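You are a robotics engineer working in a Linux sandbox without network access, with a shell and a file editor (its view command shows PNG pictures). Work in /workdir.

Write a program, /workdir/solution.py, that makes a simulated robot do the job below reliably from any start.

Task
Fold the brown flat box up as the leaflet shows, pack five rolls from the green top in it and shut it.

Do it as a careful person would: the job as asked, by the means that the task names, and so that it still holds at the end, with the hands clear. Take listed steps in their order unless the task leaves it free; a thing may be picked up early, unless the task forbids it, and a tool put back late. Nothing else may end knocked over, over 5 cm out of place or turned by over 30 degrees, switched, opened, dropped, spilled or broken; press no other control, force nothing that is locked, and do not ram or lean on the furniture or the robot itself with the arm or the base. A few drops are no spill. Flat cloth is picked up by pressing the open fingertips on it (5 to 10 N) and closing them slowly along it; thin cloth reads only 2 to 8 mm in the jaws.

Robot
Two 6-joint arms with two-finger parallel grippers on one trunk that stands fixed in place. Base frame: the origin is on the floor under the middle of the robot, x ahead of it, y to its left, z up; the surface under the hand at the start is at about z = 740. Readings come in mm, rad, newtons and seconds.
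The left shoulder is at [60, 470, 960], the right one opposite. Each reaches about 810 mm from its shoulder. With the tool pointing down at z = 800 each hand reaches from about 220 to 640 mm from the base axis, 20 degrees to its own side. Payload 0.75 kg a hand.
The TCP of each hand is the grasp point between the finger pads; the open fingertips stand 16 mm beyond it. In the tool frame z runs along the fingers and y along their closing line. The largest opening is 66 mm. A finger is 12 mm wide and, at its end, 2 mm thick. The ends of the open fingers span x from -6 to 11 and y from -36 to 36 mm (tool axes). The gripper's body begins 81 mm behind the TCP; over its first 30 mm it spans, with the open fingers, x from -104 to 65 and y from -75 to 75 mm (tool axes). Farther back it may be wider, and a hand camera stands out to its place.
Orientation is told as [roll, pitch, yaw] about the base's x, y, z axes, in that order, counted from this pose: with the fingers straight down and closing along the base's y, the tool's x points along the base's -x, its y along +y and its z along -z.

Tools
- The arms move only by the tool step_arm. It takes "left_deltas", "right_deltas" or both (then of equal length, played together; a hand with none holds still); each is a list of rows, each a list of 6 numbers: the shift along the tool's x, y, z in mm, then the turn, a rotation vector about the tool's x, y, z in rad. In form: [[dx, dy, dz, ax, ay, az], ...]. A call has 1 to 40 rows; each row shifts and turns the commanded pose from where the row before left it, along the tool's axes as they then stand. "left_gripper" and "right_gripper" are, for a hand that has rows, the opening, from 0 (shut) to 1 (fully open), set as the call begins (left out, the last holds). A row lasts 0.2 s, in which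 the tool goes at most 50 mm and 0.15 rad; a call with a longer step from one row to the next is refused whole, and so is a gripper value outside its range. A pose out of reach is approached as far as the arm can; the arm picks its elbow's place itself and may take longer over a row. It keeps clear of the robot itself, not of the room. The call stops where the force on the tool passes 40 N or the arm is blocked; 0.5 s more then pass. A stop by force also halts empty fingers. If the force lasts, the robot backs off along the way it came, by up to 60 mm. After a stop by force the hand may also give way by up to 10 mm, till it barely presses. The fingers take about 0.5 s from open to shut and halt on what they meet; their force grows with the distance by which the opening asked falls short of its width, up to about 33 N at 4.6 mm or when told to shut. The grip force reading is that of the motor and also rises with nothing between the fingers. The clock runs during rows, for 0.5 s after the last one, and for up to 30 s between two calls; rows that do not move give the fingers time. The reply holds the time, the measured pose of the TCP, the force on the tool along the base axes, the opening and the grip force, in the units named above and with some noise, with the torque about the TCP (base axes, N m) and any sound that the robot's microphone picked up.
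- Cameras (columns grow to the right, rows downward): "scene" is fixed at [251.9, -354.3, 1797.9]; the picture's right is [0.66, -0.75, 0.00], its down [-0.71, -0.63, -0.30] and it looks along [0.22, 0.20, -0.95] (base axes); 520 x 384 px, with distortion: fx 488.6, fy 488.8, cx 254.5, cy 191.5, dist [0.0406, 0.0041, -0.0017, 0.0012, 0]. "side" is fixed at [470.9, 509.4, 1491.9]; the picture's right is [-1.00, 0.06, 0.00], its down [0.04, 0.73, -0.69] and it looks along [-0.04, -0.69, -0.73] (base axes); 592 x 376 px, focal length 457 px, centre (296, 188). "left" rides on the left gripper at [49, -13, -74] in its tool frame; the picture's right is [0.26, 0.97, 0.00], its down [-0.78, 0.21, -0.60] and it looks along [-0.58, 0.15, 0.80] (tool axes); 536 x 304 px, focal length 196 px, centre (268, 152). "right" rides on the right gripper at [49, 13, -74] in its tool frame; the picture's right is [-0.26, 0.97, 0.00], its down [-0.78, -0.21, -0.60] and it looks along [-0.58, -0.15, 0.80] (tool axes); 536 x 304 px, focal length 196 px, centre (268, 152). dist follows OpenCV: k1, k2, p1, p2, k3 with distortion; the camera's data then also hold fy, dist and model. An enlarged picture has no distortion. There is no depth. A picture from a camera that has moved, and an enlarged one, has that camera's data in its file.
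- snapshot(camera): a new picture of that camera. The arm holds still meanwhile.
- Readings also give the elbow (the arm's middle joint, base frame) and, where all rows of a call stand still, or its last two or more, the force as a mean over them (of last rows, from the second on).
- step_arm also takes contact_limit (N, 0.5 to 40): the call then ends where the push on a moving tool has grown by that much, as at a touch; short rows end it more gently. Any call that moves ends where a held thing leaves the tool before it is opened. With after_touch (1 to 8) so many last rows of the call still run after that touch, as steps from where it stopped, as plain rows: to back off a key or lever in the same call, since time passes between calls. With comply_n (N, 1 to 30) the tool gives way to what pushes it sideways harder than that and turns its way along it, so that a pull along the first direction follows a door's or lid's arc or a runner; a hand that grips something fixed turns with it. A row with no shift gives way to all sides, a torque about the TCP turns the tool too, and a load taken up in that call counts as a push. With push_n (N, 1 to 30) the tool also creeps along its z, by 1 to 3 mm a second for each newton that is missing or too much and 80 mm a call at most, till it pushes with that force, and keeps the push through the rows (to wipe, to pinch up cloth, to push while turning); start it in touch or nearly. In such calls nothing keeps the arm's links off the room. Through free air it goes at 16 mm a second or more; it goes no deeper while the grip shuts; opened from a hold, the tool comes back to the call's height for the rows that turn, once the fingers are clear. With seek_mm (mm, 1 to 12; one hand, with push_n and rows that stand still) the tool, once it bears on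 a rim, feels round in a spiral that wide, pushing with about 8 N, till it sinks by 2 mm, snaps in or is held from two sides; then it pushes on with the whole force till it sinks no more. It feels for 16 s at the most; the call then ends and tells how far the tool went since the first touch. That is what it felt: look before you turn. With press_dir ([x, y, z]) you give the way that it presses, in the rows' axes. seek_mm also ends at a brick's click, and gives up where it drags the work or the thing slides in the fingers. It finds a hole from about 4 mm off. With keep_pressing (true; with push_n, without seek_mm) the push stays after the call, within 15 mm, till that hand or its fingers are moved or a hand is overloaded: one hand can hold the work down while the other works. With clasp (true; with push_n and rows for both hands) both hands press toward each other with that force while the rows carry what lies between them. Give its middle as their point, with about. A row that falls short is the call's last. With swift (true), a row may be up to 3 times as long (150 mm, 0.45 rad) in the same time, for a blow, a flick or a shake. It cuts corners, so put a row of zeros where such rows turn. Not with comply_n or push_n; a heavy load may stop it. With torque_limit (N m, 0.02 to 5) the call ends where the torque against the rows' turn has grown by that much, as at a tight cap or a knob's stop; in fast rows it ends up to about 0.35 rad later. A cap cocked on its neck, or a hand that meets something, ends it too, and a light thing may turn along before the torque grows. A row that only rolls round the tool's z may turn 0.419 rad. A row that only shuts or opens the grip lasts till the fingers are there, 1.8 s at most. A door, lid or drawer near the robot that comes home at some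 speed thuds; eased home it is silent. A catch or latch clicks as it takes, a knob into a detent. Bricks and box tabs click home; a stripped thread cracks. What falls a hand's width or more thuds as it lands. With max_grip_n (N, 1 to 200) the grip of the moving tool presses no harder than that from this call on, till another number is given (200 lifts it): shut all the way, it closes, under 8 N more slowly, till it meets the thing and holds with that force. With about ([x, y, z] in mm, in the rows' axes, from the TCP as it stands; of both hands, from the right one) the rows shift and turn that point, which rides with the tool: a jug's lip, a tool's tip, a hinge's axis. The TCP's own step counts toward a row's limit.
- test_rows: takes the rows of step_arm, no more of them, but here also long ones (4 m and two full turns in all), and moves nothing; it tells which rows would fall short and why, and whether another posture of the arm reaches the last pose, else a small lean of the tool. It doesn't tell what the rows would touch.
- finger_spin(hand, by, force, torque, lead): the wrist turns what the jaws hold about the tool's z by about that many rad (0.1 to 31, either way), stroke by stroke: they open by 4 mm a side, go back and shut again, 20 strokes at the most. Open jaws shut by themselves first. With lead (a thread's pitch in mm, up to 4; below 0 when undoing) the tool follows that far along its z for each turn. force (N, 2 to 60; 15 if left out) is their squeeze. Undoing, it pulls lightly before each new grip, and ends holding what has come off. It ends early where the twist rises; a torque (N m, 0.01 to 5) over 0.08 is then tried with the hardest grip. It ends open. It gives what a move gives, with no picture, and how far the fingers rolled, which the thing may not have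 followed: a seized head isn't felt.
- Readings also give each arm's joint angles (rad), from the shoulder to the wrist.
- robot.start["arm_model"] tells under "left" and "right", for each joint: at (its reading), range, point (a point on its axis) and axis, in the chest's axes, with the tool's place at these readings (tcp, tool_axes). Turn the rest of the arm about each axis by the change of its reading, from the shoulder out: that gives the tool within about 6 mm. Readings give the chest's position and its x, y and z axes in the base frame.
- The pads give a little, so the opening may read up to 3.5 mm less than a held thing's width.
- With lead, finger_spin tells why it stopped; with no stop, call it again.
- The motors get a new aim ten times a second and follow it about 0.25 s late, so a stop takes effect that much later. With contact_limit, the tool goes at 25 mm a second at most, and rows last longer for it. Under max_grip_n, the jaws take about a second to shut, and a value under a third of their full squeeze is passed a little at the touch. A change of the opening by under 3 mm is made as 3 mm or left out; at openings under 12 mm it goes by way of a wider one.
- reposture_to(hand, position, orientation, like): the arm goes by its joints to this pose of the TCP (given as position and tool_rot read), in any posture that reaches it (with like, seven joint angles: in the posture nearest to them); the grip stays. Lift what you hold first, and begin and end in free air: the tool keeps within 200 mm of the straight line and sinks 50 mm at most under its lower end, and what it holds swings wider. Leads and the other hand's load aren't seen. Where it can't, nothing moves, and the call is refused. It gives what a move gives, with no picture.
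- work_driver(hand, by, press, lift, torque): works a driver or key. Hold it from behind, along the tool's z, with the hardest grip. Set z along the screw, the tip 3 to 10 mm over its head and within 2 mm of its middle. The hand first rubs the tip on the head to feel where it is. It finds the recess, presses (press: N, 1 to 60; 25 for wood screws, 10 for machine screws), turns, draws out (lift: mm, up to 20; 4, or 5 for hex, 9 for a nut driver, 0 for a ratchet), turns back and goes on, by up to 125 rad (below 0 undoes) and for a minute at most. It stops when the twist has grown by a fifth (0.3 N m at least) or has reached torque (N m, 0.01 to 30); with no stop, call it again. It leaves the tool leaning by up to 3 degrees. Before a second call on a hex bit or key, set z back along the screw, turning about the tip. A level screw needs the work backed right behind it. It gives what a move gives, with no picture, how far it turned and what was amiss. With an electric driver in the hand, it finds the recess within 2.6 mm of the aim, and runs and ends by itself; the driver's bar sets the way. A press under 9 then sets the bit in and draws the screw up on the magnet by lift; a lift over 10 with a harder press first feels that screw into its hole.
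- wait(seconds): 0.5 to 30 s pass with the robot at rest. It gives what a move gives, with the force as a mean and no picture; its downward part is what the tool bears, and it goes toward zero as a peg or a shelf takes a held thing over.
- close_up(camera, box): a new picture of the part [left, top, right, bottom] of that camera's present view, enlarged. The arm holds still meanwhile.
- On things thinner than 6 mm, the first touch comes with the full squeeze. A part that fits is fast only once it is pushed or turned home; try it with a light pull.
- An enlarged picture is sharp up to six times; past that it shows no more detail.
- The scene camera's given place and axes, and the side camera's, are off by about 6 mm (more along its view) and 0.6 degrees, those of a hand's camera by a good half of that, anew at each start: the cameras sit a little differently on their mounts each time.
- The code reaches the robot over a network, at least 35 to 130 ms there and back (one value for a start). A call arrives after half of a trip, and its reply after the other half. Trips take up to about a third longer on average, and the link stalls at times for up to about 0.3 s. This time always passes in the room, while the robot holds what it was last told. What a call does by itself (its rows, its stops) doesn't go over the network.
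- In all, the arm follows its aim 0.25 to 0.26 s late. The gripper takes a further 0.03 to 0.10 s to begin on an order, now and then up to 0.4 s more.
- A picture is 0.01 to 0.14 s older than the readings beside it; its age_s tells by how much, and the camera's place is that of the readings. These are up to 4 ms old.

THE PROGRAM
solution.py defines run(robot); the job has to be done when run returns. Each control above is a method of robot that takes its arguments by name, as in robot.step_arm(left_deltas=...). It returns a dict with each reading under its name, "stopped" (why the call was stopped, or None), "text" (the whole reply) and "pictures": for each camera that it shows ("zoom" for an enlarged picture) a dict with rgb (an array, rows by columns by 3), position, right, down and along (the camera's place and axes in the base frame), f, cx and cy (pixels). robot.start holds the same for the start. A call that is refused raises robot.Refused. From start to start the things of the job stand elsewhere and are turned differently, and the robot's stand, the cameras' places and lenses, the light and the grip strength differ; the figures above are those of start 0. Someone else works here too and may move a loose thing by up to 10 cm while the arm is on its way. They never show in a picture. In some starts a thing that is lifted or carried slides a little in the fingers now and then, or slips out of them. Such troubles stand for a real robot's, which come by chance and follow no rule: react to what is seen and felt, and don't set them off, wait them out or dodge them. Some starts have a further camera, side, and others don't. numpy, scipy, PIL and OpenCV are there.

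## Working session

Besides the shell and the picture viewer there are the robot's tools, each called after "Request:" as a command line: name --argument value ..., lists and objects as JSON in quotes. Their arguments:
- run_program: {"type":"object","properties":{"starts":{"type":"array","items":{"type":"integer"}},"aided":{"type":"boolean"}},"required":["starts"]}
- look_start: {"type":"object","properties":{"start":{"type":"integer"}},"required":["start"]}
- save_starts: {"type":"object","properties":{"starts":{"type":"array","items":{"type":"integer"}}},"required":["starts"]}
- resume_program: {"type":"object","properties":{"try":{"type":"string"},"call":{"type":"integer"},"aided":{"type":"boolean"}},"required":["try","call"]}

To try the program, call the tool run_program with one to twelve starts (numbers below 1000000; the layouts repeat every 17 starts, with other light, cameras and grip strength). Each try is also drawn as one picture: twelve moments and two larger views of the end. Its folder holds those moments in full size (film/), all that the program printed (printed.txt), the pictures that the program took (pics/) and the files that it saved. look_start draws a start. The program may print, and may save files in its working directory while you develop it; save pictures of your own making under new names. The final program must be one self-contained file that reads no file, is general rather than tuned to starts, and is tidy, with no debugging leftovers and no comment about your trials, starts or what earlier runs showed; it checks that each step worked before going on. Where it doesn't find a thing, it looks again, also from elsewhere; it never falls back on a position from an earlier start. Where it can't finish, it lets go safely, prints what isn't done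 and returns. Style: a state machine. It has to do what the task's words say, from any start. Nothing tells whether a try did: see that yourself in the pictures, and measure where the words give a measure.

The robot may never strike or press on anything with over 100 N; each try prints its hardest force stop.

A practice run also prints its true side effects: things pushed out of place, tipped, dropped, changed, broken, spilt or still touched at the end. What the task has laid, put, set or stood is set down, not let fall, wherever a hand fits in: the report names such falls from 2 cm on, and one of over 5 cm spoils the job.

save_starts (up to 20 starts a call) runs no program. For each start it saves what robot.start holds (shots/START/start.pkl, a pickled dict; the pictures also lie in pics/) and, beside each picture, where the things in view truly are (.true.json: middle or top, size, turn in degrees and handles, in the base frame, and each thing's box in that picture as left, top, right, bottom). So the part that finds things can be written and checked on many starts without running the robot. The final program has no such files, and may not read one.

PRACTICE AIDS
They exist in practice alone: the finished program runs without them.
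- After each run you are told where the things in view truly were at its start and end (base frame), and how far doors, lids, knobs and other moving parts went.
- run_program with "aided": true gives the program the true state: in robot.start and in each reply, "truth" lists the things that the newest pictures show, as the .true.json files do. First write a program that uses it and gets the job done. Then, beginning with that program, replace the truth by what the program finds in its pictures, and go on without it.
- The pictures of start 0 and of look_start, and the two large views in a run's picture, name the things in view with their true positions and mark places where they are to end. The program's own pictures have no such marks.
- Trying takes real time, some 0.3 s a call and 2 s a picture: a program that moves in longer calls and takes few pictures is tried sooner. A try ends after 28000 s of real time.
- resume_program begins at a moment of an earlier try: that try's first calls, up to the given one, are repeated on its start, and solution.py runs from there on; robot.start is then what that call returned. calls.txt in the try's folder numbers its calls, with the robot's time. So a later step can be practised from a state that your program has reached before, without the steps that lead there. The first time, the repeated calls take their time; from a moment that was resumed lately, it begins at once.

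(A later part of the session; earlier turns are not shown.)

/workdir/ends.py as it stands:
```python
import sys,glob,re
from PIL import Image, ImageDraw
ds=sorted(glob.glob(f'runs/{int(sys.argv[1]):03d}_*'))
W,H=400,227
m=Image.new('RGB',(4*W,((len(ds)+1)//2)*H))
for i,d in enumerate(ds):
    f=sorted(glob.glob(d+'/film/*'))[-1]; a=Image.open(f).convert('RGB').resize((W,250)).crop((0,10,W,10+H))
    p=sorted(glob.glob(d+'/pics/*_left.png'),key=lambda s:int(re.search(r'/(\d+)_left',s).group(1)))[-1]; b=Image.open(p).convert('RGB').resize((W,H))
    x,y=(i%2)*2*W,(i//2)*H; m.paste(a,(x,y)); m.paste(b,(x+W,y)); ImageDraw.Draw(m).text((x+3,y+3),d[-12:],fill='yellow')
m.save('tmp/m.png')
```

```bash
cd /workdir; python3 ends.py 175; cmp solution.py runs/175_start483/solution.py && cmp solution.py solution_174.py && echo "final file = tested file"; cat runs/17[45]_start*/printed.txt | sort | uniq -c
```

```text
final file = tested file
      1 Setback in packing the rolls: stopped in row 6 (left hand): the held thing left the tool; the commanded pose is now the measured one
      1 Setback in packing the rolls: the roll is not in the jaws
      2 Setback in putting the rolls aside: something is in the fingers' way
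      1 Setback in putting the rolls aside: stopped in row 5 (right hand): the held thing left the tool; the commanded pose is now the measured one
      2 Setback in putting the rolls aside: the roll is not in the jaws
     24 The box is folded, packed with five rolls and shut.
```

View /workdir/tmp/m.png

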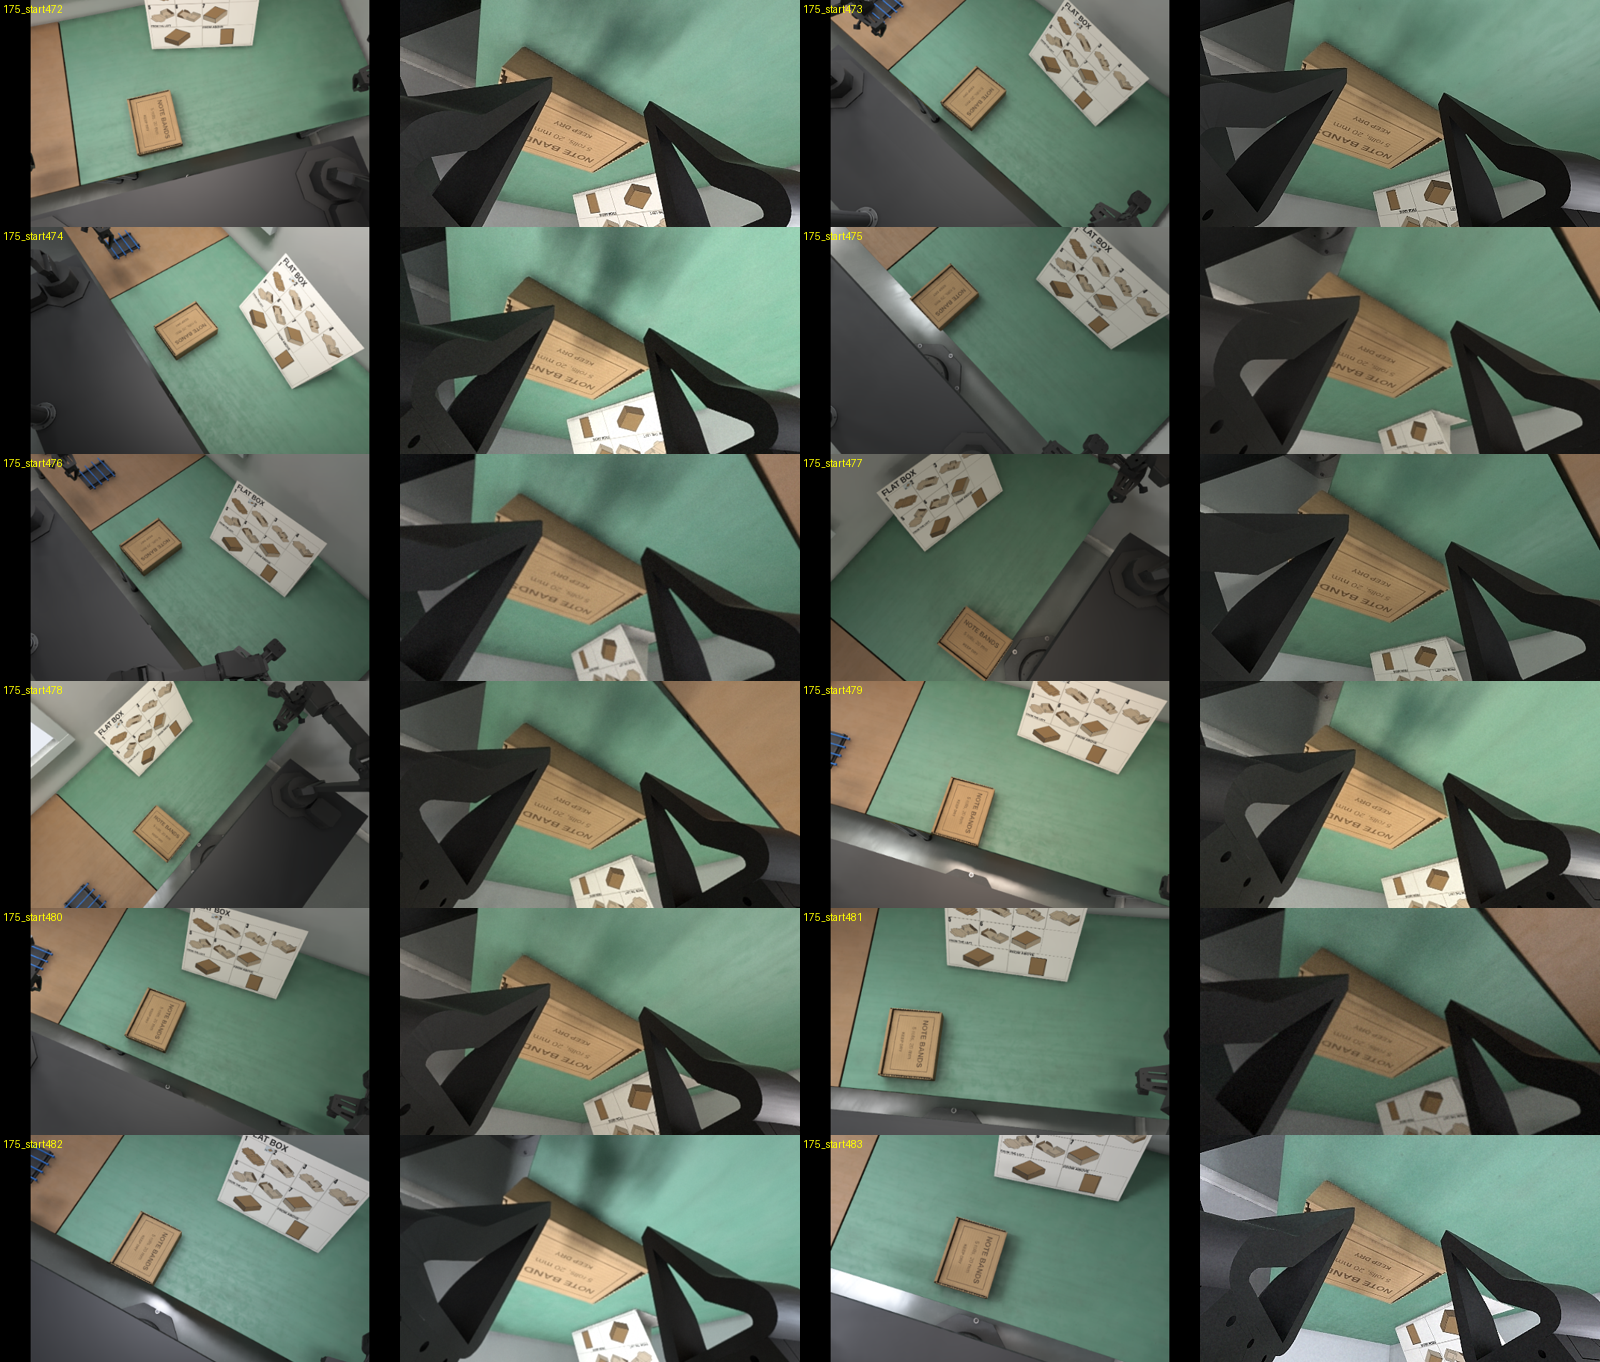

